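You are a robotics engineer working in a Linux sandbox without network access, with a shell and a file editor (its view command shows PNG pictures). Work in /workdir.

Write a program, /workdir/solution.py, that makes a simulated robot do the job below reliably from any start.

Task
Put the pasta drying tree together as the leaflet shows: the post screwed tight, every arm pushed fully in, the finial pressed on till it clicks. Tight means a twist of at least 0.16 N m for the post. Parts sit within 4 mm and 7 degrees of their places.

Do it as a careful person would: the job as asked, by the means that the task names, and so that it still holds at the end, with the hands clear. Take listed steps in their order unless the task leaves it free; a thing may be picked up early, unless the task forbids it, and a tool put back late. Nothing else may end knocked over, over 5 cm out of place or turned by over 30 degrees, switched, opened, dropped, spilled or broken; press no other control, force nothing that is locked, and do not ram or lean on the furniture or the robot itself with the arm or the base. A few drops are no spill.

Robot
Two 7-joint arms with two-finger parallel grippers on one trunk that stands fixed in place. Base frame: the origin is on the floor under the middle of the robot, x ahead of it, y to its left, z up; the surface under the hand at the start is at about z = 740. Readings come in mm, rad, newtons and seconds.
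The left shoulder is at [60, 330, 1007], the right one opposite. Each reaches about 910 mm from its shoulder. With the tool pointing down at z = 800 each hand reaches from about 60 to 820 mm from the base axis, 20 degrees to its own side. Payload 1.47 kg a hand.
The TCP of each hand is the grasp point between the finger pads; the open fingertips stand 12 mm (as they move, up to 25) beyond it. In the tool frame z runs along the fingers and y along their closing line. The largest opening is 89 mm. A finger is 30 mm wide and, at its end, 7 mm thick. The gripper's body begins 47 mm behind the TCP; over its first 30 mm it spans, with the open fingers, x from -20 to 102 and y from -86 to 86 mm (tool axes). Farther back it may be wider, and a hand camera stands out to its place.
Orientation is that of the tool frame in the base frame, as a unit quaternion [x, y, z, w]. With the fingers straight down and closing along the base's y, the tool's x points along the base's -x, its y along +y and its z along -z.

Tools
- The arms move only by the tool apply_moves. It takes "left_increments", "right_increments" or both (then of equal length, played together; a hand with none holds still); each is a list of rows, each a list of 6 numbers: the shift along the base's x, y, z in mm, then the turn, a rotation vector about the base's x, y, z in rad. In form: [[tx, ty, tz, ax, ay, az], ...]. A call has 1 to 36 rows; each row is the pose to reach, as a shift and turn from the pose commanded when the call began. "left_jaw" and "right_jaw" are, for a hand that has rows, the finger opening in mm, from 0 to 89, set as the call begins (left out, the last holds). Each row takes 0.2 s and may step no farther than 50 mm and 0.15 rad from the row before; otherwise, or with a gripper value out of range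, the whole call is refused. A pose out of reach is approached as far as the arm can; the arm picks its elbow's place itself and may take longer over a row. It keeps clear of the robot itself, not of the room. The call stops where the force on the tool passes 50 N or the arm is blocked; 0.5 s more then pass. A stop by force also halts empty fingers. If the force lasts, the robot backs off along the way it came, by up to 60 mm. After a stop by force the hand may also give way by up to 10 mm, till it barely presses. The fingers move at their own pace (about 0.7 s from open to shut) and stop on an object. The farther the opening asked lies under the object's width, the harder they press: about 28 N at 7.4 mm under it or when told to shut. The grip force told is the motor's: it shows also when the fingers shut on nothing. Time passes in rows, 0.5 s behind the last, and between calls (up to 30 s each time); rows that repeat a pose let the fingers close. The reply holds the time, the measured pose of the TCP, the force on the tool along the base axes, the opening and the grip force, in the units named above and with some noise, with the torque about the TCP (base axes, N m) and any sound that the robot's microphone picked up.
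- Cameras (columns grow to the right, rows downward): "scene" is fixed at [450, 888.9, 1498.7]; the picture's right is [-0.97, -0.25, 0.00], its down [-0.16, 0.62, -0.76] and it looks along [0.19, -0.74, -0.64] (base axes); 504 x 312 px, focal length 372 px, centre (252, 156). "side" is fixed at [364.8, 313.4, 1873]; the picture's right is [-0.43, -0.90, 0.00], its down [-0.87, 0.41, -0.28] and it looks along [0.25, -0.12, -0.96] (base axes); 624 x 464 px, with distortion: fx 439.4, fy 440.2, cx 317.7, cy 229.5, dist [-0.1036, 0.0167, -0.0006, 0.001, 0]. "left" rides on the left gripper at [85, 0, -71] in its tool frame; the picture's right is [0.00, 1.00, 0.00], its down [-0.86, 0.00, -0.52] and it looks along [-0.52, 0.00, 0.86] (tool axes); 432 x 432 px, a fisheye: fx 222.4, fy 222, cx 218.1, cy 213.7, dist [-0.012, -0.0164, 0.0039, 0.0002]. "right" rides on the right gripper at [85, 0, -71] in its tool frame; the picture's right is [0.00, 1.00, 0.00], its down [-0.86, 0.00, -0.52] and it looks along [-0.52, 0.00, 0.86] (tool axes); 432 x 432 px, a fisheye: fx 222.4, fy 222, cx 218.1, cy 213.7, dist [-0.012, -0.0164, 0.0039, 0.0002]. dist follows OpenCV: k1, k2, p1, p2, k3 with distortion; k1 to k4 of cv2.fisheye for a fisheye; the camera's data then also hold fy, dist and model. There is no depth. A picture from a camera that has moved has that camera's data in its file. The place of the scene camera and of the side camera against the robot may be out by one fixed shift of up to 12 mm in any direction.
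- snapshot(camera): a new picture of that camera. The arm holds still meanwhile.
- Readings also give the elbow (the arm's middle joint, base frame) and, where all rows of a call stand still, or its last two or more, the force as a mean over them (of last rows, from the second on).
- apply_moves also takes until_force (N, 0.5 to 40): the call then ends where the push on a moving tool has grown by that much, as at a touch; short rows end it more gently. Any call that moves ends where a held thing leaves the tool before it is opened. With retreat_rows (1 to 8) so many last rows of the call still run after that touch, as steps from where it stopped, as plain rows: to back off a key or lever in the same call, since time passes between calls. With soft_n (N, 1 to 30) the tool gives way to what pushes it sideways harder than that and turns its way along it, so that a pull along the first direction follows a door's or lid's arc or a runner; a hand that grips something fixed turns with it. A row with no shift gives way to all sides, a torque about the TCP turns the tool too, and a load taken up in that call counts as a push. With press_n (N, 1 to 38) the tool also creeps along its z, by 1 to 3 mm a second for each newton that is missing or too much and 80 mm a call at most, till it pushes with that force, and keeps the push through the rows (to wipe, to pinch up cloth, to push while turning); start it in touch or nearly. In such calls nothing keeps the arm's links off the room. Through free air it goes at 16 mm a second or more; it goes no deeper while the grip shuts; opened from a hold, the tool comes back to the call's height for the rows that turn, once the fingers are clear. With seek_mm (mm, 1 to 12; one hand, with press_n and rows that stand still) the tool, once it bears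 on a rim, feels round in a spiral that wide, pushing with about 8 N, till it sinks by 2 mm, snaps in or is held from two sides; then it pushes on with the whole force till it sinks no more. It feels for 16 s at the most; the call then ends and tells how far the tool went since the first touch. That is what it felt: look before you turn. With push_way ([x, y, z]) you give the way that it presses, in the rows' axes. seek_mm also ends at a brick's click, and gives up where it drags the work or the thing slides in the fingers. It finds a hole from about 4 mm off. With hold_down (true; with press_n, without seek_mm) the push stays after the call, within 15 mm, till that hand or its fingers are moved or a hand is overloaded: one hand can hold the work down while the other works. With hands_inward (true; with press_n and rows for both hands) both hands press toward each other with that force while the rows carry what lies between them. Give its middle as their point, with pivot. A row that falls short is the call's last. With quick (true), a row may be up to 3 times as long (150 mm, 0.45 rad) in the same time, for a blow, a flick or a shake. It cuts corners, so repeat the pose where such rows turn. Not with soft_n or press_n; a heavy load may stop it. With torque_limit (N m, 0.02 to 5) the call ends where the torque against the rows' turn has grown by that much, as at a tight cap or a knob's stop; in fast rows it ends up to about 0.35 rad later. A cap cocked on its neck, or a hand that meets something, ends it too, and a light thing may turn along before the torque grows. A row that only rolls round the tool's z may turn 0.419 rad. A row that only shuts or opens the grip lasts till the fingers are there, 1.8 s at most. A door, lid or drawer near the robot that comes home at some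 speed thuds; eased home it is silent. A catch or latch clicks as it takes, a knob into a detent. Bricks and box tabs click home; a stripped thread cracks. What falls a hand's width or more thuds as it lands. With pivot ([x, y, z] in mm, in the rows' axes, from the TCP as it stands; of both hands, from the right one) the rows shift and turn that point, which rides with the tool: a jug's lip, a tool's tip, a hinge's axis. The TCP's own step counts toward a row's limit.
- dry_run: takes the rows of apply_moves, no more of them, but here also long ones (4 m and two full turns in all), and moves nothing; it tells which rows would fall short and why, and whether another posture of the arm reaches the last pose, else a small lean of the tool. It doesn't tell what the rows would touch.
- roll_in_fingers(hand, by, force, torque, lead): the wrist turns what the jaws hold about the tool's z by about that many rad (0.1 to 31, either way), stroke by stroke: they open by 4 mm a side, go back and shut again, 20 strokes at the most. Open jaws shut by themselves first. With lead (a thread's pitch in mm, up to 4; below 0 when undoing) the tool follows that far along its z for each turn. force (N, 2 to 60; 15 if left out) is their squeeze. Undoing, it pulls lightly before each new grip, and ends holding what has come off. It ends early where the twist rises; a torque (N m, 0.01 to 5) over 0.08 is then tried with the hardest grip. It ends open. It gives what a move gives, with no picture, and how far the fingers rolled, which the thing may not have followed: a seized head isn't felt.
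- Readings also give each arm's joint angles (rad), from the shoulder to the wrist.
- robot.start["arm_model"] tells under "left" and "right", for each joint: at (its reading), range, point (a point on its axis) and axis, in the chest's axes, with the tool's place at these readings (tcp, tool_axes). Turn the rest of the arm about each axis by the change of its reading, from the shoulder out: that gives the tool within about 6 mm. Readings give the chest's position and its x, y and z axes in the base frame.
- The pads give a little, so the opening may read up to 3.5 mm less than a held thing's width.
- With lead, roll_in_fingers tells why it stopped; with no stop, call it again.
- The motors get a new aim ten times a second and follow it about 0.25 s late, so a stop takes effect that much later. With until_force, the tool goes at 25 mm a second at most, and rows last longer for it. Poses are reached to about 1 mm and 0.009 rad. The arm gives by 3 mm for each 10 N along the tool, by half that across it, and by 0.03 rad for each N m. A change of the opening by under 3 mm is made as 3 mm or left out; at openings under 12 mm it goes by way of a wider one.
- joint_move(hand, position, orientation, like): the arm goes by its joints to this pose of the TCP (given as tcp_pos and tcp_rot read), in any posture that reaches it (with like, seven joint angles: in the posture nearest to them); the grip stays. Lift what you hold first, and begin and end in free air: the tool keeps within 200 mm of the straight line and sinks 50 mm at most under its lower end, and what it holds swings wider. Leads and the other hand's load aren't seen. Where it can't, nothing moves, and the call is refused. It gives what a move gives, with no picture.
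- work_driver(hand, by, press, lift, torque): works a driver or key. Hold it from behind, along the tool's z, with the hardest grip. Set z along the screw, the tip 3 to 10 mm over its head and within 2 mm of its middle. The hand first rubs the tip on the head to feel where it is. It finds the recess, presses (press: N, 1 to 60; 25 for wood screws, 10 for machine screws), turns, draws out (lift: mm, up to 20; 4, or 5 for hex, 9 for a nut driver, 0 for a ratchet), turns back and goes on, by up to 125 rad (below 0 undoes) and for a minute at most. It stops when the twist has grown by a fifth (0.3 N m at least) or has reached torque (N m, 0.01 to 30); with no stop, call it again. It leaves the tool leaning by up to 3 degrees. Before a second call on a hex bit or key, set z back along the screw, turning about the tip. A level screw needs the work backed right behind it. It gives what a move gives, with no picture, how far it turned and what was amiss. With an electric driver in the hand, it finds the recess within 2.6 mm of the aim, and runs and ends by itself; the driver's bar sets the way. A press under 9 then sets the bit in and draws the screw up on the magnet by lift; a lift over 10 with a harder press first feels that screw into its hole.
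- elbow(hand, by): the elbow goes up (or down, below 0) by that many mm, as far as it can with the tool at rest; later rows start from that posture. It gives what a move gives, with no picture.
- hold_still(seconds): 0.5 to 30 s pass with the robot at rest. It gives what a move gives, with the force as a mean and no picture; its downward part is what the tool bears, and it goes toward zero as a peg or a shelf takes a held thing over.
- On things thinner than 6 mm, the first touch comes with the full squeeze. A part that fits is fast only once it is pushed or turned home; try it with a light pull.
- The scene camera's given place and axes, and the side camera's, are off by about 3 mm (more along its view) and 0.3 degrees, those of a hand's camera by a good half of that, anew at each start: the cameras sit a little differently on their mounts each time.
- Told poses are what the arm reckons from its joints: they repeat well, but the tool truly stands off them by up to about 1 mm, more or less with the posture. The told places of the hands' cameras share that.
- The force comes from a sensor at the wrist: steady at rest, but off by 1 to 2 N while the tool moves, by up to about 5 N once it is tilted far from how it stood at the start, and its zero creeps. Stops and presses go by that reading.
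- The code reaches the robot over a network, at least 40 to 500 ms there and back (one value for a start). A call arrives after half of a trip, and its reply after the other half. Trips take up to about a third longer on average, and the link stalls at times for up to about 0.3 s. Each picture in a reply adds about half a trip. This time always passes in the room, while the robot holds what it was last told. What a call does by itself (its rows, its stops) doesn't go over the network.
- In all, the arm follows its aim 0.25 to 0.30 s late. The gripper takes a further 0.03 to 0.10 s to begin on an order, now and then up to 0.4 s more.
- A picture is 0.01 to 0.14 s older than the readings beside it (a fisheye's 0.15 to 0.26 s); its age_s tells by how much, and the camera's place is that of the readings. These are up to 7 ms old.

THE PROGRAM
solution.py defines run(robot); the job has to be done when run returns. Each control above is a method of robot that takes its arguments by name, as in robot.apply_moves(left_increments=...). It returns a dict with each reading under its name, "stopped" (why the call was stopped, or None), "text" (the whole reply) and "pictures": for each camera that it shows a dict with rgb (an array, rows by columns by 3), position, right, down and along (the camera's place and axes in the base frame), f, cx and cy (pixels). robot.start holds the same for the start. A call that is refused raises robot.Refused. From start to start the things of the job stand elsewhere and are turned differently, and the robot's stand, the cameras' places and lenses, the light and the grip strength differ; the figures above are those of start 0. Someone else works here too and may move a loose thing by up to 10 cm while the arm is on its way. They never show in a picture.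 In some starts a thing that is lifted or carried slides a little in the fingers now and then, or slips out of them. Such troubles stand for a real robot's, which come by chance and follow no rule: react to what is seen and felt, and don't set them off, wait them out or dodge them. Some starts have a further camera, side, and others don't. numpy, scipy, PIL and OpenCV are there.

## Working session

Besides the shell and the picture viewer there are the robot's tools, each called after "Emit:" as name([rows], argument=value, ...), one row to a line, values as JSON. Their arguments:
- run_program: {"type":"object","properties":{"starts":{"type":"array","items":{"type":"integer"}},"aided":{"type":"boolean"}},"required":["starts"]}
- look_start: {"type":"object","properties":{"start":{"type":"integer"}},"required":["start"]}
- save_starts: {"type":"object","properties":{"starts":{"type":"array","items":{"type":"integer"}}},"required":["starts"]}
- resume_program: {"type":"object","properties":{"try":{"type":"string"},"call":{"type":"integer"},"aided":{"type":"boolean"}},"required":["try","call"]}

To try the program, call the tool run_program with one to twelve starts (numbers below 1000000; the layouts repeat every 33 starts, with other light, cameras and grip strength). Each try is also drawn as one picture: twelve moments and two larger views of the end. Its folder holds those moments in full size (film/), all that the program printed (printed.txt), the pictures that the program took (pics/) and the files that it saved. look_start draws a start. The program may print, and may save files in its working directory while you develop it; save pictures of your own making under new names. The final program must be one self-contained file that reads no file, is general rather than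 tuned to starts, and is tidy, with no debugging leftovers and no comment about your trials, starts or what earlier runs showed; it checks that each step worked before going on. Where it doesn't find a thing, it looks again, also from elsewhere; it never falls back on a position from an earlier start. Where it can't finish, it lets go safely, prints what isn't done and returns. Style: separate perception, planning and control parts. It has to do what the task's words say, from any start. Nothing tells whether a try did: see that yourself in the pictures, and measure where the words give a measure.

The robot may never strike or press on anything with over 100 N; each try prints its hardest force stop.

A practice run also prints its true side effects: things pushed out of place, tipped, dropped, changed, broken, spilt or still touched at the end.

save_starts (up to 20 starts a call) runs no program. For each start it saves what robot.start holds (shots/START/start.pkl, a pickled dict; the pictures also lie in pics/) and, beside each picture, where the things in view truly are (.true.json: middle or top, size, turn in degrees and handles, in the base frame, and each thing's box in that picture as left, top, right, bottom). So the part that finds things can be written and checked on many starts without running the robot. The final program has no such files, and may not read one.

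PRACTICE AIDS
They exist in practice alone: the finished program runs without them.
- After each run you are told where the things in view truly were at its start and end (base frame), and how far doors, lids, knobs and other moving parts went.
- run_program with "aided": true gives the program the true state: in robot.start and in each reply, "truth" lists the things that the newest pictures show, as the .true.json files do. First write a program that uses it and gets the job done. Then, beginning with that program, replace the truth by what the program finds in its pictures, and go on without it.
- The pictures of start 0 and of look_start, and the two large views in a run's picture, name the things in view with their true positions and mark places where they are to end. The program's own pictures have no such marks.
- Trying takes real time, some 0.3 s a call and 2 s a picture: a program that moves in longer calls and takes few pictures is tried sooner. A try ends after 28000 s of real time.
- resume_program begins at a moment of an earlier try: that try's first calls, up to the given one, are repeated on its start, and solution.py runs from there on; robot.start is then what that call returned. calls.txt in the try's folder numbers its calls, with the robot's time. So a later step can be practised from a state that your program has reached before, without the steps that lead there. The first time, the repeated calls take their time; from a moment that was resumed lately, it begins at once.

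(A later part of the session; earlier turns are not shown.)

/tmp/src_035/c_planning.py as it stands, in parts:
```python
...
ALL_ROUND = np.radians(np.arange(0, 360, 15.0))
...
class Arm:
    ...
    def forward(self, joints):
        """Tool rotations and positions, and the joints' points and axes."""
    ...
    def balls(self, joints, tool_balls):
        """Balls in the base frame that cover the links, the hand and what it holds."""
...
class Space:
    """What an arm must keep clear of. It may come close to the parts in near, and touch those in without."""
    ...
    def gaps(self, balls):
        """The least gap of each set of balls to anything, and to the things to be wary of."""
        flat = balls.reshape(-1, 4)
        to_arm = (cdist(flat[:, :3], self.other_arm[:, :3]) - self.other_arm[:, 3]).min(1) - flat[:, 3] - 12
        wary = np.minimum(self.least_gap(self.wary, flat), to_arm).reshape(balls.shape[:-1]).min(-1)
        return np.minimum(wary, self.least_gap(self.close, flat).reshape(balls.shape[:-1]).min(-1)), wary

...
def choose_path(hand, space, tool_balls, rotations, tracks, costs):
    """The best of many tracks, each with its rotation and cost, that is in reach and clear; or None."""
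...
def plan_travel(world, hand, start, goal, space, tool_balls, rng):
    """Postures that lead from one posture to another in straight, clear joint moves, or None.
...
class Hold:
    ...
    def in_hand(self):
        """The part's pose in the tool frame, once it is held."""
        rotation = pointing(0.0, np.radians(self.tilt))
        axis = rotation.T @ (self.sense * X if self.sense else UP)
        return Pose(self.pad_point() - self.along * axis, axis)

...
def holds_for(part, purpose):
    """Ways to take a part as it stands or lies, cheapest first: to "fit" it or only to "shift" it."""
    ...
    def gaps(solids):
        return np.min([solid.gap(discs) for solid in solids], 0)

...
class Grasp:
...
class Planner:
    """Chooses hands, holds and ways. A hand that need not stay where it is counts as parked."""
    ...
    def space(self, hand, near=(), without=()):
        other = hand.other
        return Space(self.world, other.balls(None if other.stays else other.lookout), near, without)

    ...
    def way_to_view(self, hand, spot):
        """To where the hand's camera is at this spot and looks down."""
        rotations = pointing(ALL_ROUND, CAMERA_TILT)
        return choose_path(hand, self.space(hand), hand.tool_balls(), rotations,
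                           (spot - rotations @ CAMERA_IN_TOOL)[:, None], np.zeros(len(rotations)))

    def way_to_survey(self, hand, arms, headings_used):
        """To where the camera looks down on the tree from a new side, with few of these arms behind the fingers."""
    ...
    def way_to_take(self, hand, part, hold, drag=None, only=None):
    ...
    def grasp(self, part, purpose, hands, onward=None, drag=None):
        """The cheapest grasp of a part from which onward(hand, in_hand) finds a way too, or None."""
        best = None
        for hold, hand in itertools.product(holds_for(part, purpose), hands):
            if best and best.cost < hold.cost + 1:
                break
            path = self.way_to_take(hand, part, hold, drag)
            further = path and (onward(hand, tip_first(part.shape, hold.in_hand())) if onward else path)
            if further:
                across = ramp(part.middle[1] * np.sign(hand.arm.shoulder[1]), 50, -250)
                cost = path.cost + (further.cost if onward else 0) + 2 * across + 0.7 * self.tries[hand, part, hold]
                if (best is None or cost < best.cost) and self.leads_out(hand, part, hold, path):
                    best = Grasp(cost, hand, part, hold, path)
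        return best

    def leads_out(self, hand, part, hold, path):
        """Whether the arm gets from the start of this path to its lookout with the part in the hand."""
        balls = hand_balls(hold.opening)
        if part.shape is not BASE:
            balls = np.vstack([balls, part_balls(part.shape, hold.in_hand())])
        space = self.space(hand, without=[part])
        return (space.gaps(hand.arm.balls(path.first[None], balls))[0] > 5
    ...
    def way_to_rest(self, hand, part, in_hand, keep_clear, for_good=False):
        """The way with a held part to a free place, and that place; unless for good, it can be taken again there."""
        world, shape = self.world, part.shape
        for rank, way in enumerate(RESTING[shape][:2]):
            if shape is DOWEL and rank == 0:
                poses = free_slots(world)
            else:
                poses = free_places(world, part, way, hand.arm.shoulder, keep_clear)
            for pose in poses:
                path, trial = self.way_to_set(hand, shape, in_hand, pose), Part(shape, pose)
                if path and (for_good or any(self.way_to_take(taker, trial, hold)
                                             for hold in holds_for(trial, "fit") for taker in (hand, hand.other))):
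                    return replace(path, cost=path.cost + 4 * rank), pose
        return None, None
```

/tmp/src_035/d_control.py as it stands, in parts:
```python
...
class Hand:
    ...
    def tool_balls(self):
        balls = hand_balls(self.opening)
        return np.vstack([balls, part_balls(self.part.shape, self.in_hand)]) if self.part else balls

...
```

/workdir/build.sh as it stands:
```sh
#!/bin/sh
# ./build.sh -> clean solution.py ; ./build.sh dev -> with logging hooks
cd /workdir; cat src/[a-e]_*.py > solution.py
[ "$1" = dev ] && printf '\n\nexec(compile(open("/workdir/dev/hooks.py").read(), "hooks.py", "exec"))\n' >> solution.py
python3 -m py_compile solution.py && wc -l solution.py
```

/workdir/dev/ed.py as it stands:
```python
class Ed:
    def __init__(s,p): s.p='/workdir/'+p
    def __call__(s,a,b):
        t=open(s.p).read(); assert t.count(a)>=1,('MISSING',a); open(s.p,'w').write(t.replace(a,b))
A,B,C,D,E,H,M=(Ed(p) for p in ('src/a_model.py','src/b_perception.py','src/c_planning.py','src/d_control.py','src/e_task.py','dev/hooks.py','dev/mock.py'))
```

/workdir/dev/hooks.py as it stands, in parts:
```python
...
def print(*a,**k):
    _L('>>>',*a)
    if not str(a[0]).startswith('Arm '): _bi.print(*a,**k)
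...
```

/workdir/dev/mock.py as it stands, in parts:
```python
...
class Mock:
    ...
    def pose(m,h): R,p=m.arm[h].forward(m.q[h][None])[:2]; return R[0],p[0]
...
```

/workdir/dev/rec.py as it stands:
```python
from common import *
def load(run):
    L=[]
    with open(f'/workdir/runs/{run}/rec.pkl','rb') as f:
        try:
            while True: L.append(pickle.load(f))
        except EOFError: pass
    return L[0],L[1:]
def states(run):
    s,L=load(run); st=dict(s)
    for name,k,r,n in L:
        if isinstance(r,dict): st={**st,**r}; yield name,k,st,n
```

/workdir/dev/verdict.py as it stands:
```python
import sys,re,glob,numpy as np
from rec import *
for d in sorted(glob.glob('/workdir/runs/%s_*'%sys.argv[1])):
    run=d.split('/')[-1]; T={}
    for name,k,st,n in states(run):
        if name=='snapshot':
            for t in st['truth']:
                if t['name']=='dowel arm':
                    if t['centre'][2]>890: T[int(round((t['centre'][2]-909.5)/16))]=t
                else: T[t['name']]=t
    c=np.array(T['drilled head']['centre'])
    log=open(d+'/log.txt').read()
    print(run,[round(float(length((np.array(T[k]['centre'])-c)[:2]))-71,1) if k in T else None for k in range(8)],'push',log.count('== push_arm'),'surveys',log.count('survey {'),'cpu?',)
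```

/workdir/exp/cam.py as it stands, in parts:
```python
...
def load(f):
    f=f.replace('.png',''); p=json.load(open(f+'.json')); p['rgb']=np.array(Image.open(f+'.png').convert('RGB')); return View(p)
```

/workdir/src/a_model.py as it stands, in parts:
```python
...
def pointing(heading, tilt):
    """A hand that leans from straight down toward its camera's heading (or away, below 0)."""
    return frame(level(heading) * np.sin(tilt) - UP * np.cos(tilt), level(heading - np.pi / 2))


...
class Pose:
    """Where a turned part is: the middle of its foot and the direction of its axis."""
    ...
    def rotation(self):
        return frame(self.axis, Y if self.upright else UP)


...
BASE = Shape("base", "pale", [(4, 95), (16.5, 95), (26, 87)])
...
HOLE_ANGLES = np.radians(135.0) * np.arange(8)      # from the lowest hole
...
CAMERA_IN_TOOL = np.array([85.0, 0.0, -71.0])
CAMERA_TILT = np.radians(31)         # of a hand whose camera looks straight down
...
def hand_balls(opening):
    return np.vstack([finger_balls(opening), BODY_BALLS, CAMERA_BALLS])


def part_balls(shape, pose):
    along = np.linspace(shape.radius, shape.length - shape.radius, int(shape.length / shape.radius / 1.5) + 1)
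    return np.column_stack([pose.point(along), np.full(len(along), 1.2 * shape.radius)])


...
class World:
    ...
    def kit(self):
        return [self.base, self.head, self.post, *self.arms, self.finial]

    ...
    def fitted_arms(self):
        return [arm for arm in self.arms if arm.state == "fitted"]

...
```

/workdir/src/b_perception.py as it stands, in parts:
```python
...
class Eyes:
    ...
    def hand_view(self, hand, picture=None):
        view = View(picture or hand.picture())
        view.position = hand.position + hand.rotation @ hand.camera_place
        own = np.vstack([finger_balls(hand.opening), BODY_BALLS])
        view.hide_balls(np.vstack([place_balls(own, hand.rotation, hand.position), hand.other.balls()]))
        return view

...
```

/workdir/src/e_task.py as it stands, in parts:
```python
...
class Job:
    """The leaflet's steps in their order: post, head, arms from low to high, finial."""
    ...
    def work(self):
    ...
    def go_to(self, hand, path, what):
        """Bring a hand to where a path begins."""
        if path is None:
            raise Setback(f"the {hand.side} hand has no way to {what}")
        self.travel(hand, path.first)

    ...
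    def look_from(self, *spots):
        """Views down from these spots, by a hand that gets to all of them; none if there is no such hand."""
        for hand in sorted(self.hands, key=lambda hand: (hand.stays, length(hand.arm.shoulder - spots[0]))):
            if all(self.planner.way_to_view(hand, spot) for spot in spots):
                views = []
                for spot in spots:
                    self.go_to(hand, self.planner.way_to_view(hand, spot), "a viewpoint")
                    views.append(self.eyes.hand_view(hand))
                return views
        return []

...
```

```bash
cd /workdir/dev; export OMP_NUM_THREADS=1; timeout 500 python3 mock.py 9 fall=4,8 -v > /tmp/m9.txt 2>&1 & timeout 500 python3 mock.py 5 fall=1,1 -v > /tmp/m5.txt 2>&1; wait; grep -n -m3 -B14 -A4 "no clear way" /tmp/m9.txt | cut -c1-200 | head -50; echo; grep -n -m1 -B8 -A6 "no clear way" /tmp/m5.txt | cut -c1-200
```

```text
313-Setback: an arm has not stayed in its hole.
314-303 left joint [ 353.72  290.42 1145.33] [ 0.2  -1.04  0.01  2.49 -0.11  1.16  0.22]
315-304 right joint [ 536.83 -156.57  915.36] [ 0.33 -0.05  0.    2.5  -0.23  0.16  0.29]
316-305 right joint [ 799.97 -223.22 1136.51] [ 0.34  0.59 -0.38  1.03  0.4   0.97 -1.26]
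317-306 right joint [614.42 -11.51 915.29] [ 0.29  0.88  0.1   0.95  0.42  1.56 -2.05]
318-307 right joint [ 677.69 -274.95 1124.22] [-0.12  0.44  0.22  1.07  0.07  1.49 -2.36]
319-308 right joint [596.43 -69.24 843.71] [ 0.11  1.    0.54  0.96 -0.21  1.63 -2.51]
320-309 right move 1 [596.43 -69.24 843.71] 28.0 {'right_jaw': 28.0} None
321-310 right move 3 [592.21 -68.14 820.92] 28.0 {} None
322-311 right move 2 [592.93 -68.06 820.92] 28.0 {} None
323-312 right move 7 [581.87 -66.95 770.95] 28.0 {'until_force': 4} None
324-313 right move 1 [581.87 -66.95 770.95] 11.6 {'right_jaw': 0.0} None
325-314 right move 2 [581.87 -66.95 788.95] 11.6 {} None
326-315 right move 4 [596.39 -69.24 843.73] 11.6 {} None
327:Setback: the right arm has no clear way.
328:Setback: the right arm has no clear way.
329:Setback: the right arm has no clear way.
330-Setback: the right arm has no clear way.
331-Setback: the right arm has no clear way.
332-Setback: the right arm has no clear way.
333-Setback: the right arm has no clear way.

323-313 right move 1 [ 492.49  -33.33 1133.36] 0.0 {} None
324-314 right joint [ 353.72 -290.38 1145.33] [ 0.2  -1.04  0.01  2.49 -0.11  1.16  0.22]
325-315 left joint [ 532.54   63.86 1133.36] [ 0.26 -0.04  0.09  1.76  0.49  1.14 -1.11]
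326-316 left move 1 [ 532.54   63.86 1133.36] 0.0 {} None
327-Setback: an arm has not stayed in its hole.
328-317 left joint [ 353.72  290.42 1145.33] [ 0.2  -1.04  0.01  2.49 -0.11  1.16  0.22]
329-318 right joint [347.04 -55.87 895.36] [ 1.05 -0.14 -0.04  2.47 -0.71  0.92  2.01]
330-319 right joint [347.04 -55.85 825.36] [ 1.04  0.03 -0.06  2.51 -0.84  0.76  2.18]
331:Setback: the right arm has no clear way.
332-320 right joint [347.04 -55.87 895.36] [ 1.05 -0.14 -0.04  2.47 -0.71  0.92  2.01]
333-321 right joint [ 353.72 -290.38 1145.33] [ 0.2  -1.04  0.01  2.49 -0.11  1.16  0.22]
334-322 right joint [ 449.07 -440.87  973.99] [-0.36 -0.3  -0.01  2.36  0.23  0.99 -0.91]
335-323 right joint [ 457.63 -162.6   843.17] [-0.05  0.21  0.12  2.28  0.9   1.05 -2.38]
336-324 right move 1 [ 457.63 -162.6   843.17] 28.0 {'right_jaw': 28.0} None
337-325 right move 3 [ 455.36 -153.29  820.23] 28.0 {} None
```

```bash
cd /workdir/dev; cat > dbg_way.py <<'EOF'
from mock import *
import io,contextlib
m=Mock(int(sys.argv[1])); m.fall=eval(sys.argv[2])
job=Job(m); tr=Planner.travel
class Stop(Exception): pass
def travel(s,hand,joints):
    r=tr(s,hand,joints)
    if r is None:
        w=s.world
        pickle.dump(dict(parts=[(p.state,p.hole,None if p.pose is None else (p.pose.foot,p.pose.axis),p.astray) for p in w.kit],heading=w.hole_heading,edges=(w.front,w.wall,w.slope),leaflet=w.leaflet,slots=[(p.foot,p.axis) for p in w.slots],
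            readings=hand.readings,side=hand.side,goal=joints,part=hand.part and w.kit.index(hand.part),in_hand=hand.part and (hand.in_hand.foot,hand.in_hand.axis)),open('/tmp/way_%s.pkl'%sys.argv[1],'wb'))
        raise Stop
    return r
Planner.travel=travel
try:
    with contextlib.redirect_stdout(io.StringIO()): job.work()
except Stop: print('saved')
EOF
cat > dbg_way2.py <<'EOF'
from mock import *
s=int(sys.argv[1]); m=Mock(s); job=Job(m); d=pickle.load(open('/tmp/way_%d.pkl'%s,'rb')); w=job.world
for p,(st,h,po,ast) in zip(w.kit,d['parts']): p.state,p.hole,p.pose,p.astray=st,h,po and Pose(*po),ast
w.hole_heading=d['heading']; w.front,w.wall,w.slope=d['edges']; w.leaflet=d['leaflet']; w.slots=[Pose(*p) for p in d['slots']]
job.hands[0].readings.update(d['readings']); hand=[h for h in job.hands if h.side==d['side']][0]
if d['part'] is not None: hand.part=w.kit[d['part']]; hand.in_hand=Pose(*d['in_hand'])
if __name__=='__main__':
    sp=Space(w,hand.other.balls()); tb=hand.tool_balls()
    print('base',w.base.pose.foot,'hand',hand.position,hand.rotation[:,2],'goal',hand.arm.forward(d['goal'][None])[1],'holes',np.degrees(w.hole_heading+HOLE_ANGLES)%360,[a.hole for a in w.fitted_arms()])
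    print('gaps',sp.gaps(hand.arm.balls(np.array([hand.joints,d['goal'],hand.lookout]),tb)))
    t=time.time(); print('to lookout',[plan_travel(w,hand,hand.joints,hand.lookout,sp,tb,job.planner.rng) is not None for _ in range(8)],time.time()-t)
    print('lookout to goal',[plan_travel(w,hand,hand.lookout,d['goal'],sp,tb,job.planner.rng) is not None for _ in range(8)])
EOF
export OMP_NUM_THREADS=1; python3 dbg_way.py 9 4,8 & python3 dbg_way.py 5 1,1; wait; python3 dbg_way2.py 9; python3 dbg_way2.py 5
```

```text
saved
saved
base [477.39  82.12 740.  ] hand [596.39 -69.24 843.73] [-0.42  0.04 -0.91] goal [[446.91 335.55 836.57]] holes [ 43.5 178.5 313.5  88.5 223.5 358.5 133.5 268.5] [5, 2, 6, 0, 1, 4, 7]
gaps (array([15.55,  6.39, 60.  ]), array([15.55,  6.39, 60.  ]))
to lookout [True, True, True, True, True, True, True, True] 3.1122279167175293
lookout to goal [False, False, False, False, False, False, False, False]
base [550.16   0.06 740.  ] hand [347.04 -55.85 825.36] [ 0.45 -0.26 -0.86] goal [[453.87 -65.12 825.37]] holes [ 49.5 184.5 319.5  94.5 229.5   4.5 139.5 274.5] [5, 4, 6, 7, 1, 2, 3]
gaps (array([33.41,  7.04, 60.  ]), array([33.41,  7.04, 60.  ]))
to lookout [True, True, True, True, True, True, True, True] 1.2709481716156006
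lookout to goal [False, False, False, False, False, False, False, False]
```

```bash
cd /workdir/dev; python3 - <<'EOF'
from ed import *
C('''        rotations = pointing(ALL_ROUND, CAMERA_TILT)
        return choose_path(hand, self.space(hand), hand.tool_balls(), rotations,
                           (spot - rotations @ CAMERA_IN_TOOL)[:, None], np.zeros(len(rotations)))
''','''        rotations = pointing(ALL_ROUND, CAMERA_TILT)
        path = choose_path(hand, self.space(hand), hand.tool_balls(), rotations,
                           (spot - rotations @ CAMERA_IN_TOOL)[:, None], np.zeros(len(rotations)))
        return path if path and self.leads_out(hand, path, hand.opening, hand.part, hand.in_hand) else None
''')
C('''                if (best is None or cost < best.cost) and self.leads_out(hand, part, hold, path):
                    best = Grasp(cost, hand, part, hold, path)
        return best

    def leads_out(self, hand, part, hold, path):
        """Whether the arm gets from the start of this path to its lookout with the part in the hand."""
        balls = hand_balls(hold.opening)
        if part.shape is not BASE:
            balls = np.vstack([balls, part_balls(part.shape, hold.in_hand())])
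''','''                if (not best or cost < best.cost) and self.leads_out(hand, path, hold.opening, part, hold.in_hand()):
                    best = Grasp(cost, hand, part, hold, path)
        return best

    def leads_out(self, hand, path, opening, part, in_hand):
        """Whether the arm gets from the start of this path to its lookout, with this part in the hand if any."""
        balls = hand_balls(opening)
        if part and part.shape is not BASE:
            balls = np.vstack([balls, part_balls(part.shape, in_hand)])
''')
C('''                if path and (for_good or any(self.way_to_take(taker, trial, hold)
                                             for hold in holds_for(trial, "fit") for taker in (hand, hand.other))):
                    return replace(path, cost=path.cost + 4 * rank), pose
''','''                takes = (self.way_to_take(taker, trial, hold)
                         for hold in holds_for(trial, "fit") for taker in (hand, hand.other))
                if path and (for_good or any(takes)) and self.leads_out(hand, path, 2 * shape.radius, part, in_hand):
                    return replace(path, cost=path.cost + 4 * rank), pose
''')
E('''            if all(self.planner.way_to_view(hand, spot) for spot in spots):
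                views = []
                for spot in spots:
                    self.go_to(hand, self.planner.way_to_view(hand, spot), "a viewpoint")
                    views.append(self.eyes.hand_view(hand))
                return views
''','''            if all(paths := [self.planner.way_to_view(hand, spot) for spot in spots]):
                views = []
                for path in paths:
                    self.travel(hand, path.first)
                    views.append(self.eyes.hand_view(hand))
                return views
''')
EOF
sed -n 280,299p ../src/c_planning.py
export OMP_NUM_THREADS=1
( (python3 mock.py 9 fall=4,8; python3 mock.py 7 drop=12 far=482,762,0) > /tmp/m1.txt 2>&1 &
(python3 mock.py 5 fall=1,1;  python3 mock.py 8 drop=12 far=520,-700,0) > /tmp/m2.txt 2>&1; wait); cat /tmp/m1.txt /tmp/m2.txt | cut -c1-500
```

```text
        if purpose == "fit":
            holds = [Hold(along, width, width + 26, tilt, drop, -int(np.sign(tilt)),
                          cost=abs(tilt - 45) / 60 + (drops[0] - drop) / 8)
                     for tilt in (45, 32, 58, -22) for drop in drops]
        else:
            places = [(along, width, 0)] + [(end, 42, 3) for end in {POST: (10, 100), HEAD: (45, 125)}.get(shape, ())]
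            tilts = (0, 25, 45, 60) + ((-22, -35) if shape is FINIAL else ())
            holds = [Hold(along, width, 86 if skew else width + 26, tilt, drop, sense, skew,
                          cost=cost + abs(tilt) / 60 + (drops[0] - drop) / 8 + 2 * abs(skew))
                     for along, width, cost in places for tilt in tilts for drop in drops
                     for sense in (1, -1) for skew in (0,) + SKEWS]
    return sorted(holds, key=lambda hold: hold.cost)


def way_back(rotations):
    """The direction in which a hand leaves a grasp: in the plane of its pads, between up and backward."""
    closing = rotations[..., 1]
    return unit(unit(UP - closing * closing[..., 2:]) - rotations[..., 2])


9 OK sim 674s calls 400 pics 67 cpu 88s grips 13 {'fell': (284, array([581., -67., 746.]))} ['Setback: an arm has not stayed in its hole.']
7 OK sim 579s calls 342 pics 55 cpu 66s grips 11 {} []
5 OK sim 679s calls 407 pics 69 cpu 135s grips 13 {'fell': (127, array([432., -60., 746.]))} ['Setback: an arm has not stayed in its hole.']
8 OK sim 628s calls 377 pics 63 cpu 91s grips 14 {} ['Setback: the finial slipped out of the fingers.']
```

```bash
cd /workdir/runs; for d in 03[45]*; do echo -n "$(basename $d):$(grep -c '== shift' $d/log.txt) "; done; echo; cd ../dev; export OMP_NUM_THREADS=1
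(python3 mock.py 19 20 21 22 23 > /tmp/m1.txt 2>&1 & python3 mock.py 24 25 26 27 28 > /tmp/m2.txt 2>&1; wait); cat /tmp/m1.txt /tmp/m2.txt | cut -c1-300
```

```text
034_start61:0 034_start62:1 034_start63:0 034_start64:1 034_start65:1 034_start66:2 034_start67:0 034_start68:0 034_start69:1 034_start70:0 034_start71:0 034_start72:2 035_start73:3 035_start74:1 035_start75:0 035_start76:0 035_start77:2 035_start78:0 035_start79:2 035_start80:0 035_start81:1 035_start82:1 035_start83:0 035_start84:2 
19 OK sim 569s calls 337 pics 55 cpu 53s grips 11 {} []
20 OK sim 605s calls 361 pics 59 cpu 60s grips 11 {'pushed 1': (319, np.float64(1.0))} []
21 OK sim 663s calls 384 pics 60 cpu 70s grips 12 {} []
22 OK sim 582s calls 336 pics 55 cpu 55s grips 11 {'rim finial': (320, np.float64(0.8))} []
23 OK sim 640s calls 379 pics 61 cpu 73s grips 12 {'pushed 4': (339, np.float64(2.7))} []
24 OK sim 564s calls 334 pics 53 cpu 55s grips 11 {} []
25 OK sim 600s calls 356 pics 57 cpu 50s grips 12 {} []
26 OK sim 571s calls 340 pics 55 cpu 50s grips 11 {} []
27 OK sim 582s calls 349 pics 56 cpu 61s grips 11 {} []
28 OK sim 556s calls 332 pics 52 cpu 54s grips 11 {'rim finial': (313, np.float64(0.8))} []
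```

```bash
cd /workdir; ./build.sh dev; ls dev/stress.json 2>&1; cp -r src dev/src_037
```

```text
2596 solution.py
ls: cannot access 'dev/stress.json': No such file or directory
```

Emit:
run_program(starts=[73,79,85,86,87,88,89,90,91,92,93,94], aided=true)

```text
start 73: the program ran to its end; ended at 1014 s after 533 calls; force stops 0; side effects: none; picture: runs/037_start73/film.png
truly, at the start (base frame, mm): round tree base middle [585.0, -18.0, 759.0], turned -81.0 degrees; drilled head middle [811.0, -9.0, 826.0], turned -111.0 degrees; dowel arm middle [540.0, 384.0, 760.0], turned -128.0 degrees; dowel arm middle [557.0, -344.0, 760.0], turned -70.0 degrees; dowel arm middle [574.0, 357.0, 760.0], turned -128.0 degrees; dowel arm middle [598.0, -329.0, 760.0], turned -70.0 degrees; dowel arm middle [609.0, 330.0, 760.0], turned -128.0 degrees; dowel arm middle [639.0, -314.0, 760.0], turned -70.0 degrees; dowel arm middle [643.0, 303.0, 760.0], turned -128.0 degrees; dowel arm middle [681.0, -298.0, 760.0], turned -70.0 degrees; post middle [556.0, 172.0, 761.0], turned -168.0 degrees; ball finial middle [440.0, 181.0, 758.0], turned -8.0 degrees; dowel rest middle [591.0, 344.0, 750.0], turned -128.0 degrees; dowel rest middle [619.0, -321.0, 750.0], turned -70.0 degrees
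truly, at the end (base frame, mm): round tree base middle [540.0, 1.0, 759.0], turned -66.0 degrees; drilled head middle [541.0, 1.0, 962.0], turned -19.0 degrees; dowel arm middle [608.0, -24.0, 974.0], turned -20.0 degrees; dowel arm middle [472.0, 26.0, 909.0], turned 160.0 degrees; dowel arm middle [510.0, 65.0, 990.0], turned -64.0 degrees; dowel arm middle [572.0, -64.0, 925.0], turned -64.0 degrees; dowel arm middle [519.0, -67.0, 1006.0], turned 73.0 degrees; dowel arm middle [565.0, 69.0, 941.0], turned 70.0 degrees; dowel arm middle [607.0, 32.0, 1021.0], turned -155.0 degrees; dowel arm middle [475.0, -28.0, 958.0], turned -156.0 degrees; post middle [540.0, 1.0, 833.0], turned 76.0 degrees; ball finial middle [541.0, 1.0, 1056.0], turned -38.0 degrees
The post is tight, at 0.36 N m.
Setback: the head slipped out of the fingers.
Setback: the arm does not go into its hole.
The finial has clicked.
The tree is put together.

start 79: the program ran to its end; ended at 772 s after 474 calls; force stops 0; side effects: none; picture: runs/037_start79/film.png
truly, at the start (base frame, mm): round tree base middle [779.0, -64.0, 759.0], turned -158.0 degrees; drilled head middle [480.0, -172.0, 826.0], turned -162.0 degrees; dowel arm middle [510.0, 263.0, 760.0], turned -123.0 degrees; dowel arm middle [551.0, -283.0, 760.0], turned -100.0 degrees; dowel arm middle [547.0, 239.0, 760.0], turned -123.0 degrees; dowel arm middle [594.0, -290.0, 760.0], turned -100.0 degrees; dowel arm middle [584.0, 215.0, 760.0], turned -123.0 degrees; dowel arm middle [637.0, -298.0, 760.0], turned -100.0 degrees; dowel arm middle [621.0, 191.0, 760.0], turned -123.0 degrees; dowel arm middle [681.0, -305.0, 760.0], turned -100.0 degrees; post middle [591.0, -22.0, 761.0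], turned 72.0 degrees; ball finial middle [467.0, -293.0, 758.0], turned 92.0 degrees; dowel rest middle [616.0, -294.0, 750.0], turned -100.0 degrees; dowel rest middle [565.0, 227.0, 750.0], turned -123.0 degrees
truly, at the end (base frame, mm): round tree base middle [519.0, -39.0, 759.0], turned -134.0 degrees; drilled head middle [519.0, -40.0, 962.0], turned -115.0 degrees; dowel arm middle [455.0, -8.0, 1006.0], turned -26.0 degrees; dowel arm middle [494.0, 27.0, 958.0], turned 111.0 degrees; dowel arm middle [587.0, -17.0, 990.0], turned -161.0 degrees; dowel arm middle [452.0, -66.0, 926.0], turned -159.0 degrees; dowel arm middle [488.0, -104.0, 974.0], turned 64.0 degrees; dowel arm middle [584.0, -71.0, 942.0], turned -25.0 degrees; dowel arm middle [542.0, -107.0, 1022.0], turned 109.0 degrees; dowel arm middle [550.0, 27.0, 909.0], turned 65.0 degrees; post middle [519.0, -39.0, 833.0], turned -147.0 degrees; ball finial middle [519.0, -40.0, 1056.0], turned 122.0 degrees
The post is tight, at 0.43 N m.
The finial has clicked.
The tree is put together.

start 85: the program ran to its end; ended at 753 s after 412 calls; force stops 0; side effects: none; picture: runs/037_start85/film.png
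truly, at the start (base frame, mm): round tree base middle [568.0, -117.0, 759.0], turned 156.0 degrees; drilled head middle [484.0, -381.0, 826.0], turned 70.0 degrees; dowel arm middle [579.0, 294.0, 760.0], turned -92.0 degrees; dowel arm middle [656.0, -372.0, 760.0], turned -96.0 degrees; dowel arm middle [623.0, 293.0, 760.0], turned -92.0 degrees; dowel arm middle [700.0, -377.0, 760.0], turned -96.0 degrees; dowel arm middle [667.0, 291.0, 760.0], turned -92.0 degrees; dowel arm middle [743.0, -382.0, 760.0], turned -96.0 degrees; dowel arm middle [711.0, 290.0, 760.0], turned -92.0 degrees; dowel arm middle [787.0, -386.0, 760.0], turned -96.0 degrees; post middle [586.0, 84.0, 761.0], turned -16.0 degrees; ball finial middle [749.0, 35.0, 758.0], turned -54.0 degrees; dowel rest middle [721.0, -379.0, 750.0], turned -96.0 degrees
truly, at the end (base frame, mm): round tree base middle [539.0, -40.0, 759.0], turned -175.0 degrees; drilled head middle [539.0, -40.0, 962.0], turned 38.0 degrees; dowel arm middle [549.0, 31.0, 1022.0], turned -97.0 degrees; dowel arm middle [611.0, -48.0, 926.0], turned -7.0 degrees; dowel arm middle [596.0, 4.0, 974.0], turned 37.0 degrees; dowel arm middle [482.0, -85.0, 909.0], turned -142.0 degrees; dowel arm middle [469.0, -30.0, 990.0], turned -8.0 degrees; dowel arm middle [497.0, 18.0, 942.0], turned 126.0 degrees; dowel arm middle [583.0, -97.0, 1006.0], turned 127.0 degrees; dowel arm middle [532.0, -111.0, 958.0], turned -96.0 degrees; post middle [539.0, -40.0, 833.0], turned 104.0 degrees; ball finial middle [539.0, -40.0, 1056.0], turned -84.0 degrees
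Setback: the base is not where it was.
The post is tight, at 0.45 N m.
The finial has clicked.
The tree is put together.

start 86: the program ran to its end; ended at 899 s after 522 calls; force stops 0; side effects: none; picture: runs/037_start86/film.png
truly, at the start (base frame, mm): round tree base middle [527.0, 26.0, 759.0], turned -92.0 degrees; drilled head middle [689.0, -95.0, 826.0], turned -83.0 degrees; dowel arm middle [365.0, 261.0, 760.0], turned -76.0 degrees; dowel arm middle [537.0, -291.0, 760.0], turned -56.0 degrees; dowel arm middle [408.0, 272.0, 760.0], turned -76.0 degrees; dowel arm middle [574.0, -266.0, 760.0], turned -56.0 degrees; dowel arm middle [451.0, 283.0, 760.0], turned -76.0 degrees; dowel arm middle [610.0, -242.0, 760.0], turned -56.0 degrees; dowel arm middle [493.0, 294.0, 760.0], turned -76.0 degrees; dowel arm middle [647.0, -217.0, 760.0], turned -56.0 degrees; post middle [611.0, 221.0, 761.0], turned -155.0 degrees; ball finial middle [361.0, -142.0, 758.0], turned -82.0 degrees; dowel rest middle [429.0, 277.0, 750.0], turned -76.0 degrees; dowel rest middle [592.0, -254.0, 750.0], turned -56.0 degrees
truly, at the end (base frame, mm): round tree base middle [527.0, 27.0, 759.0], turned -106.0 degrees; drilled head middle [527.0, 27.0, 962.0], turned -128.0 degrees; dowel arm middle [481.0, -28.0, 974.0], turned 50.0 degrees; dowel arm middle [456.0, 17.0, 925.0], turned -172.0 degrees; dowel arm middle [598.0, 35.0, 990.0], turned -173.0 degrees; dowel arm middle [571.0, 84.0, 909.0], turned 52.0 degrees; dowel arm middle [518.0, 98.0, 958.0], turned -82.0 degrees; dowel arm middle [537.0, -44.0, 1022.0], turned 98.0 degrees; dowel arm middle [583.0, -19.0, 941.0], turned 140.0 degrees; dowel arm middle [471.0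, 71.0, 1006.0], turned 142.0 degrees; post middle [527.0, 27.0, 833.0], turned 61.0 degrees; ball finial middle [527.0, 27.0, 1056.0], turned -81.0 degrees; dowel rest middle [430.0, 277.0, 750.0], turned -76.0 degrees
The post is tight, at 0.35 N m.
Setback: the arm slipped out of the fingers.
Setback: the arm slipped out of the fingers.
Setback: the arm slipped out of the fingers.
Setback: the arm slipped out of the fingers.
The finial has clicked.
The tree is put together.

start 87: the program ran to its end; ended at 913 s after 439 calls; force stops 0; side effects: none; picture: runs/037_start87/film.png
truly, at the start (base frame, mm): round tree base middle [696.0, 100.0, 759.0], turned 81.0 degrees; drilled head middle [497.0, -26.0, 826.0], turned 60.0 degrees; dowel arm middle [650.0, 363.0, 760.0], turned -93.0 degrees; dowel arm middle [664.0, -190.0, 760.0], turned -62.0 degrees; dowel arm middle [694.0, 360.0, 760.0], turned -93.0 degrees; dowel arm middle [703.0, -169.0, 760.0], turned -62.0 degrees; dowel arm middle [738.0, 358.0, 760.0], turned -93.0 degrees; dowel arm middle [741.0, -148.0, 760.0], turned -62.0 degrees; dowel arm middle [781.0, 355.0, 760.0], turned -93.0 degrees; dowel arm middle [780.0, -127.0, 760.0], turned -62.0 degrees; post middle [528.0, 279.0, 761.0], turned 148.0 degrees; ball finial middle [529.0, 138.0, 758.0], turned -147.0 degrees; dowel rest middle [722.0, -158.0, 750.0], turned -62.0 degrees
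truly, at the end (base frame, mm): round tree base middle [543.0, -19.0, 759.0], turned 134.0 degrees; drilled head middle [543.0, -19.0, 962.0], turned -116.0 degrees; dowel arm middle [474.0, -42.0, 926.0], turned 18.0 degrees; dowel arm middle [510.0, -83.0, 974.0], turned -118.0 degrees; dowel arm middle [576.0, 45.0, 910.0], turned 64.0 degrees; dowel arm middle [610.0, 3.0, 990.0], turned 19.0 degrees; dowel arm middle [606.0, -53.0, 942.0], turned -28.0 degrees; dowel arm middle [480.0, 13.0, 1006.0], turned 153.0 degrees; dowel arm middle [522.0, 49.0, 958.0], turned 107.0 degrees; dowel arm middle [564.0, -87.0, 1022.0], turned -73.0 degrees; post middle [543.0, -19.0, 833.0], turned 115.0 degrees; ball finial middle [543.0, -19.0, 1056.0], turned -132.0 degrees
The post is tight, at 0.42 N m.
The finial has clicked.
The tree is put together.

start 88: the program ran to its end; ended at 813 s after 415 calls; force stops 0; side effects: none; picture: runs/037_start88/film.png
truly, at the start (base frame, mm): round tree base middle [531.0, 64.0, 759.0], turned 102.0 degrees; drilled head middle [826.0, -108.0, 826.0], turned 2.0 degrees; dowel arm middle [522.0, 463.0, 760.0], turned -94.0 degrees; dowel arm middle [487.0, -203.0, 760.0], turned -109.0 degrees; dowel arm middle [565.0, 459.0, 760.0], turned -94.0 degrees; dowel arm middle [529.0, -217.0, 760.0], turned -109.0 degrees; dowel arm middle [609.0, 456.0, 760.0], turned -94.0 degrees; dowel arm middle [570.0, -231.0, 760.0], turned -109.0 degrees; dowel arm middle [653.0, 453.0, 760.0], turned -94.0 degrees; dowel arm middle [612.0, -246.0, 760.0], turned -109.0 degrees; post middle [413.0, 377.0, 761.0], turned -140.0 degrees; ball finial middle [366.0, -4.0, 758.0], turned 18.0 degrees; dowel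 rest middle [549.0, -224.0, 750.0], turned -109.0 degrees
truly, at the end (base frame, mm): round tree base middle [511.0, 39.0, 759.0], turned 91.0 degrees; drilled head middle [511.0, 40.0, 962.0], turned 57.0 degrees; dowel arm middle [441.0, 26.0, 990.0], turned 11.0 degrees; dowel arm middle [527.0, -31.0, 957.0], turned -77.0 degrees; dowel arm middle [571.0, 1.0, 1006.0], turned 147.0 degrees; dowel arm middle [451.0, 79.0, 942.0], turned 147.0 degrees; dowel arm middle [550.0, 99.0, 974.0], turned 57.0 degrees; dowel arm middle [582.0, 55.0, 925.0], turned 12.0 degrees; dowel arm middle [494.0, 109.0, 1022.0], turned -76.0 degrees; dowel arm middle [473.0, -22.0, 909.0], turned -122.0 degrees; post middle [511.0, 39.0, 833.0], turned 50.0 degrees; ball finial middle [511.0, 40.0, 1056.0], turned -12.0 degrees; dowel rest middle [550.0, -224.0, 750.0], turned -109.0 degrees
The post is tight, at 0.37 N m.
Setback: the right arm refused: it found no way there; nothing moved.
The finial has clicked.
The tree is put together.

start 89: the program ran to its end; ended at 759 s after 457 calls; force stops 0; side effects: none; picture: runs/037_start89/film.png
truly, at the start (base frame, mm): round tree base middle [515.0, -39.0, 759.0], turned 88.0 degrees; drilled head middle [838.0, -200.0, 826.0], turned 131.0 degrees; dowel arm middle [477.0, 304.0, 760.0], turned -104.0 degrees; dowel arm middle [569.0, -405.0, 760.0], turned -69.0 degrees; dowel arm middle [520.0, 294.0, 760.0], turned -104.0 degrees; dowel arm middle [610.0, -389.0, 760.0], turned -69.0 degrees; dowel arm middle [562.0, 283.0, 760.0], turned -104.0 degrees; dowel arm middle [651.0, -374.0, 760.0], turned -69.0 degrees; dowel arm middle [605.0, 272.0, 760.0], turned -104.0 degrees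; dowel arm middle [692.0, -358.0, 760.0], turned -69.0 degrees; post middle [726.0, -51.0, 761.0], turned -3.0 degrees; ball finial middle [465.0, -271.0, 758.0], turned 110.0 degrees; dowel rest middle [541.0, 288.0, 750.0], turned -104.0 degrees; dowel rest middle [631.0, -382.0, 750.0], turned -69.0 degrees; leaflet middle [880.0, 284.0, 873.0], turned -100.0 degrees
truly, at the end (base frame, mm): round tree base middle [516.0, -40.0, 759.0], turned 64.0 degrees; drilled head middle [515.0, -39.0, 962.0], turned 63.0 degrees; dowel arm middle [495.0, 29.0, 1022.0], turned -73.0 degrees; dowel arm middle [584.0, -17.0, 926.0], turned 19.0 degrees; dowel arm middle [578.0, -73.0, 1006.0], turned 152.0 degrees; dowel arm middle [451.0, -7.0, 941.0], turned 153.0 degrees; dowel arm middle [447.0, -60.0, 990.0], turned 17.0 degrees; dowel arm middle [535.0, -108.0, 958.0], turned -74.0 degrees; dowel arm middle [549.0, 24.0, 974.0], turned -118.0 degrees; dowel arm middle [483.0, -104.0, 909.0], turned 63.0 degrees; post middle [516.0, -40.0, 833.0], turned -70.0 degrees; ball finial middle [515.0, -39.0, 1056.0], turned 140.0 degrees; dowel rest middle [540.0, 288.0, 750.0], turned -104.0 degrees
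The post is tight, at 0.48 N m.
The finial has clicked.
The tree is put together.

start 90: the program ran to its end; ended at 655 s after 395 calls; force stops 0; side effects: none; picture: runs/037_start90/film.png
truly, at the start (base frame, mm): round tree base middle [500.0, 71.0, 759.0], turned -94.0 degrees; drilled head middle [718.0, -5.0, 826.0], turned -67.0 degrees; dowel arm middle [452.0, 389.0, 760.0], turned -91.0 degrees; dowel arm middle [575.0, -181.0, 760.0], turned -83.0 degrees; dowel arm middle [495.0, 388.0, 760.0], turned -91.0 degrees; dowel arm middle [618.0, -175.0, 760.0], turned -83.0 degrees; dowel arm middle [539.0, 387.0, 760.0], turned -91.0 degrees; dowel arm middle [662.0, -170.0, 760.0], turned -83.0 degrees; dowel arm middle [583.0, 386.0, 760.0], turned -91.0 degrees; dowel arm middle [705.0, -164.0, 760.0], turned -83.0 degrees; post middle [428.0, 247.0, 761.0], turned 21.0 degrees; ball finial middle [455.0, -169.0, 758.0], turned -79.0 degrees; dowel rest middle [640.0, -173.0, 750.0], turned -83.0 degrees; dowel rest middle [517.0, 388.0, 750.0], turned -91.0 degrees; leaflet middle [745.0, 331.0, 873.0], turned -85.0 degrees
truly, at the end (base frame, mm): round tree base middle [500.0, 71.0, 759.0], turned 155.0 degrees; drilled head middle [500.0, 71.0, 962.0], turned -122.0 degrees; dowel arm middle [560.0, 31.0, 942.0], turned 146.0 degrees; dowel arm middle [570.0, 87.0, 990.0], turned 13.0 degrees; dowel arm middle [538.0, 132.0, 909.0], turned -121.0 degrees; dowel arm middle [440.0, 109.0, 1006.0], turned 148.0 degrees; dowel arm middle [430.0, 55.0, 925.0], turned 13.0 degrees; dowel arm middle [517.0, 1.0, 1022.0], turned -77.0 degrees; dowel arm middle [484.0, 141.0, 957.0], turned -77.0 degrees; dowel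 arm middle [463.0, 10.0, 974.0], turned -122.0 degrees; post middle [500.0, 71.0, 833.0], turned -81.0 degrees; ball finial middle [500.0, 71.0, 1056.0], turned -64.0 degrees; dowel rest middle [518.0, 388.0, 750.0], turned -91.0 degrees
The post is tight, at 0.37 N m.
The finial has clicked.
The tree is put together.

start 91: the program ran to its end; ended at 704 s after 448 calls; force stops 0; side effects: none; picture: runs/037_start91/film.png
truly, at the start (base frame, mm): round tree base middle [717.0, -46.0, 759.0], turned 176.0 degrees; drilled head middle [784.0, -333.0, 826.0], turned 136.0 degrees; dowel arm middle [633.0, 239.0, 760.0], turned -88.0 degrees; dowel arm middle [577.0, -382.0, 760.0], turned -96.0 degrees; dowel arm middle [677.0, 241.0, 760.0], turned -88.0 degrees; dowel arm middle [621.0, -386.0, 760.0], turned -96.0 degrees; dowel arm middle [721.0, 243.0, 760.0], turned -88.0 degrees; dowel arm middle [665.0, -390.0, 760.0], turned -96.0 degrees; dowel arm middle [765.0, 245.0, 760.0], turned -88.0 degrees; dowel arm middle [709.0, -395.0, 760.0], turned -96.0 degrees; post middle [535.0, 44.0, 761.0], turned 135.0 degrees; ball finial middle [559.0, -199.0, 758.0], turned 19.0 degrees; striped gauge pin middle [646.0, 920.0, 800.0], turned -90.0 degrees
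truly, at the end (base frame, mm): round tree base middle [541.0, 2.0, 759.0], turned -149.0 degrees; drilled head middle [541.0, 2.0, 962.0], turned 26.0 degrees; dowel arm middle [473.0, 26.0, 990.0], turned -20.0 degrees; dowel arm middle [609.0, -21.0, 926.0], turned -19.0 degrees; dowel arm middle [572.0, -62.0, 1006.0], turned 116.0 degrees; dowel arm middle [476.0, -31.0, 909.0], turned -153.0 degrees; dowel arm middle [605.0, 34.0, 974.0], turned -154.0 degrees; dowel arm middle [509.0, 67.0, 942.0], turned 116.0 degrees; dowel arm middle [562.0, 70.0, 1022.0], turned -107.0 degrees; dowel arm middle [518.0, -66.0, 957.0], turned -109.0 degrees; post middle [541.0, 2.0, 833.0], turned 90.0 degrees; ball finial middle [541.0, 2.0, 1056.0], turned 13.0 degrees
The post is tight, at 0.57 N m.
The finial has clicked.
The tree is put together.

start 92: the program ran to its end; ended at 736 s after 429 calls; force stops 0; side effects: none; picture: runs/037_start92/film.png
truly, at the start (base frame, mm): round tree base middle [610.0, 49.0, 759.0], turned 9.0 degrees; drilled head middle [485.0, -138.0, 826.0], turned -10.0 degrees; dowel arm middle [498.0, 255.0, 760.0], turned -74.0 degrees; dowel arm middle [695.0, -164.0, 760.0], turned -118.0 degrees; dowel arm middle [540.0, 267.0, 760.0], turned -74.0 degrees; dowel arm middle [734.0, -185.0, 760.0], turned -118.0 degrees; dowel arm middle [582.0, 279.0, 760.0], turned -74.0 degrees; dowel arm middle [773.0, -205.0, 760.0], turned -118.0 degrees; dowel arm middle [625.0, 291.0, 760.0], turned -74.0 degrees; dowel arm middle [812.0, -226.0, 760.0], turned -118.0 degrees; post middle [714.0, 390.0, 761.0], turned 88.0 degrees; ball finial middle [442.0, -205.0, 758.0], turned 104.0 degrees; dowel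 rest middle [561.0, 273.0, 750.0], turned -74.0 degrees; dowel rest middle [753.0, -195.0, 750.0], turned -118.0 degrees
truly, at the end (base frame, mm): round tree base middle [535.0, 13.0, 759.0], turned 56.0 degrees; drilled head middle [535.0, 14.0, 962.0], turned 42.0 degrees; dowel arm middle [540.0, 85.0, 1022.0], turned -94.0 degrees; dowel arm middle [533.0, -58.0, 958.0], turned -92.0 degrees; dowel arm middle [582.0, -40.0, 1006.0], turned 131.0 degrees; dowel arm middle [487.0, 67.0, 942.0], turned 132.0 degrees; dowel arm middle [464.0, 18.0, 989.0], turned -4.0 degrees; dowel arm middle [607.0, 10.0, 926.0], turned -3.0 degrees; dowel arm middle [588.0, 62.0, 974.0], turned -138.0 degrees; dowel arm middle [483.0, -36.0, 910.0], turned -137.0 degrees; post middle [535.0, 13.0, 833.0], turned 110.0 degrees; ball finial middle [535.0, 14.0, 1056.0], turned 118.0 degrees
Setback: the left hand did not get hold of the base.
Setback: the base is not where it was.
The post is tight, at 0.56 N m.
The finial has clicked.
The tree is put together.

start 93: the program ran to its end; ended at 721 s after 415 calls; force stops 0; side effects: none; picture: runs/037_start93/film.png
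truly, at the start (base frame, mm): round tree base middle [611.0, 9.0, 759.0], turned 63.0 degrees; drilled head middle [584.0, -163.0, 826.0], turned -1.0 degrees; dowel arm middle [541.0, 307.0, 760.0], turned -84.0 degrees; dowel arm middle [624.0, -328.0, 760.0], turned -86.0 degrees; dowel arm middle [585.0, 311.0, 760.0], turned -84.0 degrees; dowel arm middle [668.0, -325.0, 760.0], turned -86.0 degrees; dowel arm middle [629.0, 315.0, 760.0], turned -84.0 degrees; dowel arm middle [712.0, -322.0, 760.0], turned -86.0 degrees; dowel arm middle [673.0, 320.0, 760.0], turned -84.0 degrees; dowel arm middle [756.0, -319.0, 760.0], turned -86.0 degrees; post middle [780.0, 291.0, 761.0], turned -115.0 degrees; ball finial middle [759.0, -163.0, 758.0], turned 20.0 degrees; dowel rest middle [607.0, 313.0, 750.0], turned -84.0 degrees; dowel rest middle [690.0, -323.0, 750.0], turned -86.0 degrees
truly, at the end (base frame, mm): round tree base middle [543.0, 1.0, 759.0], turned 101.0 degrees; drilled head middle [543.0, 1.0, 962.0], turned 42.0 degrees; dowel arm middle [548.0, 72.0, 1022.0], turned -94.0 degrees; dowel arm middle [614.0, -1.0, 926.0], turned -2.0 degrees; dowel arm middle [590.0, -53.0, 1006.0], turned 131.0 degrees; dowel arm middle [489.0, -48.0, 909.0], turned -138.0 degrees; dowel arm middle [471.0, 6.0, 990.0], turned -4.0 degrees; dowel arm middle [494.0, 54.0, 942.0], turned 133.0 degrees; dowel arm middle [597.0, 48.0, 974.0], turned 41.0 degrees; dowel arm middle [539.0, -71.0, 958.0], turned -93.0 degrees; post middle [543.0, 1.0, 833.0], turned 78.0 degrees; ball finial middle [543.0, 1.0, 1056.0], turned 35.0 degrees
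The post is tight, at 0.36 N m.
The finial has clicked.
The tree is put together.

start 94: the program ran to its end; ended at 706 s after 428 calls; force stops 0; side effects: none; picture: runs/037_start94/film.png
truly, at the start (base frame, mm): round tree base middle [504.0, 32.0, 759.0], turned -173.0 degrees; drilled head middle [677.0, -152.0, 826.0], turned 7.0 degrees; dowel arm middle [467.0, 263.0, 760.0], turned -80.0 degrees; dowel arm middle [344.0, -221.0, 760.0], turned -84.0 degrees; dowel arm middle [511.0, 271.0, 760.0], turned -80.0 degrees; dowel arm middle [387.0, -217.0, 760.0], turned -84.0 degrees; dowel arm middle [554.0, 278.0, 760.0], turned -80.0 degrees; dowel arm middle [431.0, -212.0, 760.0], turned -84.0 degrees; dowel arm middle [598.0, 285.0, 760.0], turned -80.0 degrees; dowel arm middle [475.0, -208.0, 760.0], turned -84.0 degrees; post middle [353.0, 243.0, 761.0], turned -163.0 degrees; ball finial middle [670.0, -73.0, 758.0], turned 107.0 degrees; dowel rest middle [409.0, -214.0, 750.0], turned -84.0 degrees; dowel rest middle [532.0, 274.0, 750.0], turned -80.0 degrees
truly, at the end (base frame, mm): round tree base middle [504.0, 32.0, 759.0], turned 97.0 degrees; drilled head middle [504.0, 32.0, 962.0], turned -77.0 degrees; dowel arm middle [563.0, -8.0, 1022.0], turned 146.0 degrees; dowel arm middle [442.0, 68.0, 958.0], turned 150.0 degrees; dowel arm middle [433.0, 18.0, 1006.0], turned 11.0 degrees; dowel arm middle [574.0, 48.0, 942.0], turned 13.0 degrees; dowel arm middle [543.0, 92.0, 990.0], turned -123.0 degrees; dowel arm middle [467.0, -30.0, 925.0], turned -121.0 degrees; dowel arm middle [520.0, -38.0, 974.0], turned 103.0 degrees; dowel arm middle [487.0, 101.0, 910.0], turned 104.0 degrees; post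 middle [504.0, 32.0, 833.0], turned -22.0 degrees; ball finial middle [504.0, 32.0, 1056.0], turned 107.0 degrees; dowel rest middle [409.0, -214.0, 750.0], turned -84.0 degrees; dowel rest middle [531.0, 274.0, 750.0], turned -80.0 degrees
The post is tight, at 0.54 N m.
The finial has clicked.
The tree is put together.
```

```bash
cd /workdir; ls runs | tail -13 | tr '\n' ' '; tail -c 200 solution.py; cd dev; OMP_NUM_THREADS=1 python3 verdict.py 037
```

```text
036_start79 037_start73 037_start79 037_start85 037_start86 037_start87 037_start88 037_start89 037_start90 037_start91 037_start92 037_start93 037_start94  finial does not click")


def run(robot):
    job = Job(robot)
    try:
        job.work()
    finally:
        job.finish()


exec(compile(open("/workdir/dev/hooks.py").read(), "hooks.py", "exec"))
037_start73 [2.4, 1.0, 1.1, 1.1, 0.5, 0.1, 0.5, 1.9] push 2 surveys 6 cpu?
037_start79 [2.8, 0.9, 1.0, 0.5, 0.1, 0.8, 0.6, -0.2] push 1 surveys 8 cpu?
037_start85 [1.6, 1.4, 0.6, 0.3, 1.0, -0.3, 1.0, 0.7] push 0 surveys 4 cpu?
037_start86 [1.0, 0.7, 1.5, 0.6, 0.7, 0.4, 0.2, 0.7] push 0 surveys 4 cpu?
037_start87 [1.0, 1.7, 0.6, 0.2, 1.0, -0.5, -0.3, 0.2] push 0 surveys 4 cpu?
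037_start88 [1.7, 1.6, 0.6, 1.8, -0.3, 0.4, 0.6, 0.1] push 0 surveys 4 cpu?
037_start89 [1.4, 1.4, 0.6, 0.8, 0.6, 0.2, 0.6, -0.1] push 1 surveys 8 cpu?
037_start90 [0.9, 0.8, 1.1, 0.8, 0.3, 0.8, 0.0, 1.0] push 0 surveys 4 cpu?
037_start91 [1.9, 0.8, 1.4, 0.8, 0.6, 1.1, 0.1, 0.2] push 0 surveys 4 cpu?
037_start92 [1.1, 1.1, 0.5, 1.0, 0.5, 0.1, 0.6, 0.2] push 0 surveys 4 cpu?
037_start93 [1.9, 0.0, 1.2, 1.1, 0.6, 1.2, 0.6, 0.2] push 0 surveys 4 cpu?
037_start94 [0.1, 1.2, 0.8, 0.7, 0.8, 0.6, 1.4, 0.3] push 1 surveys 6 cpu?
```

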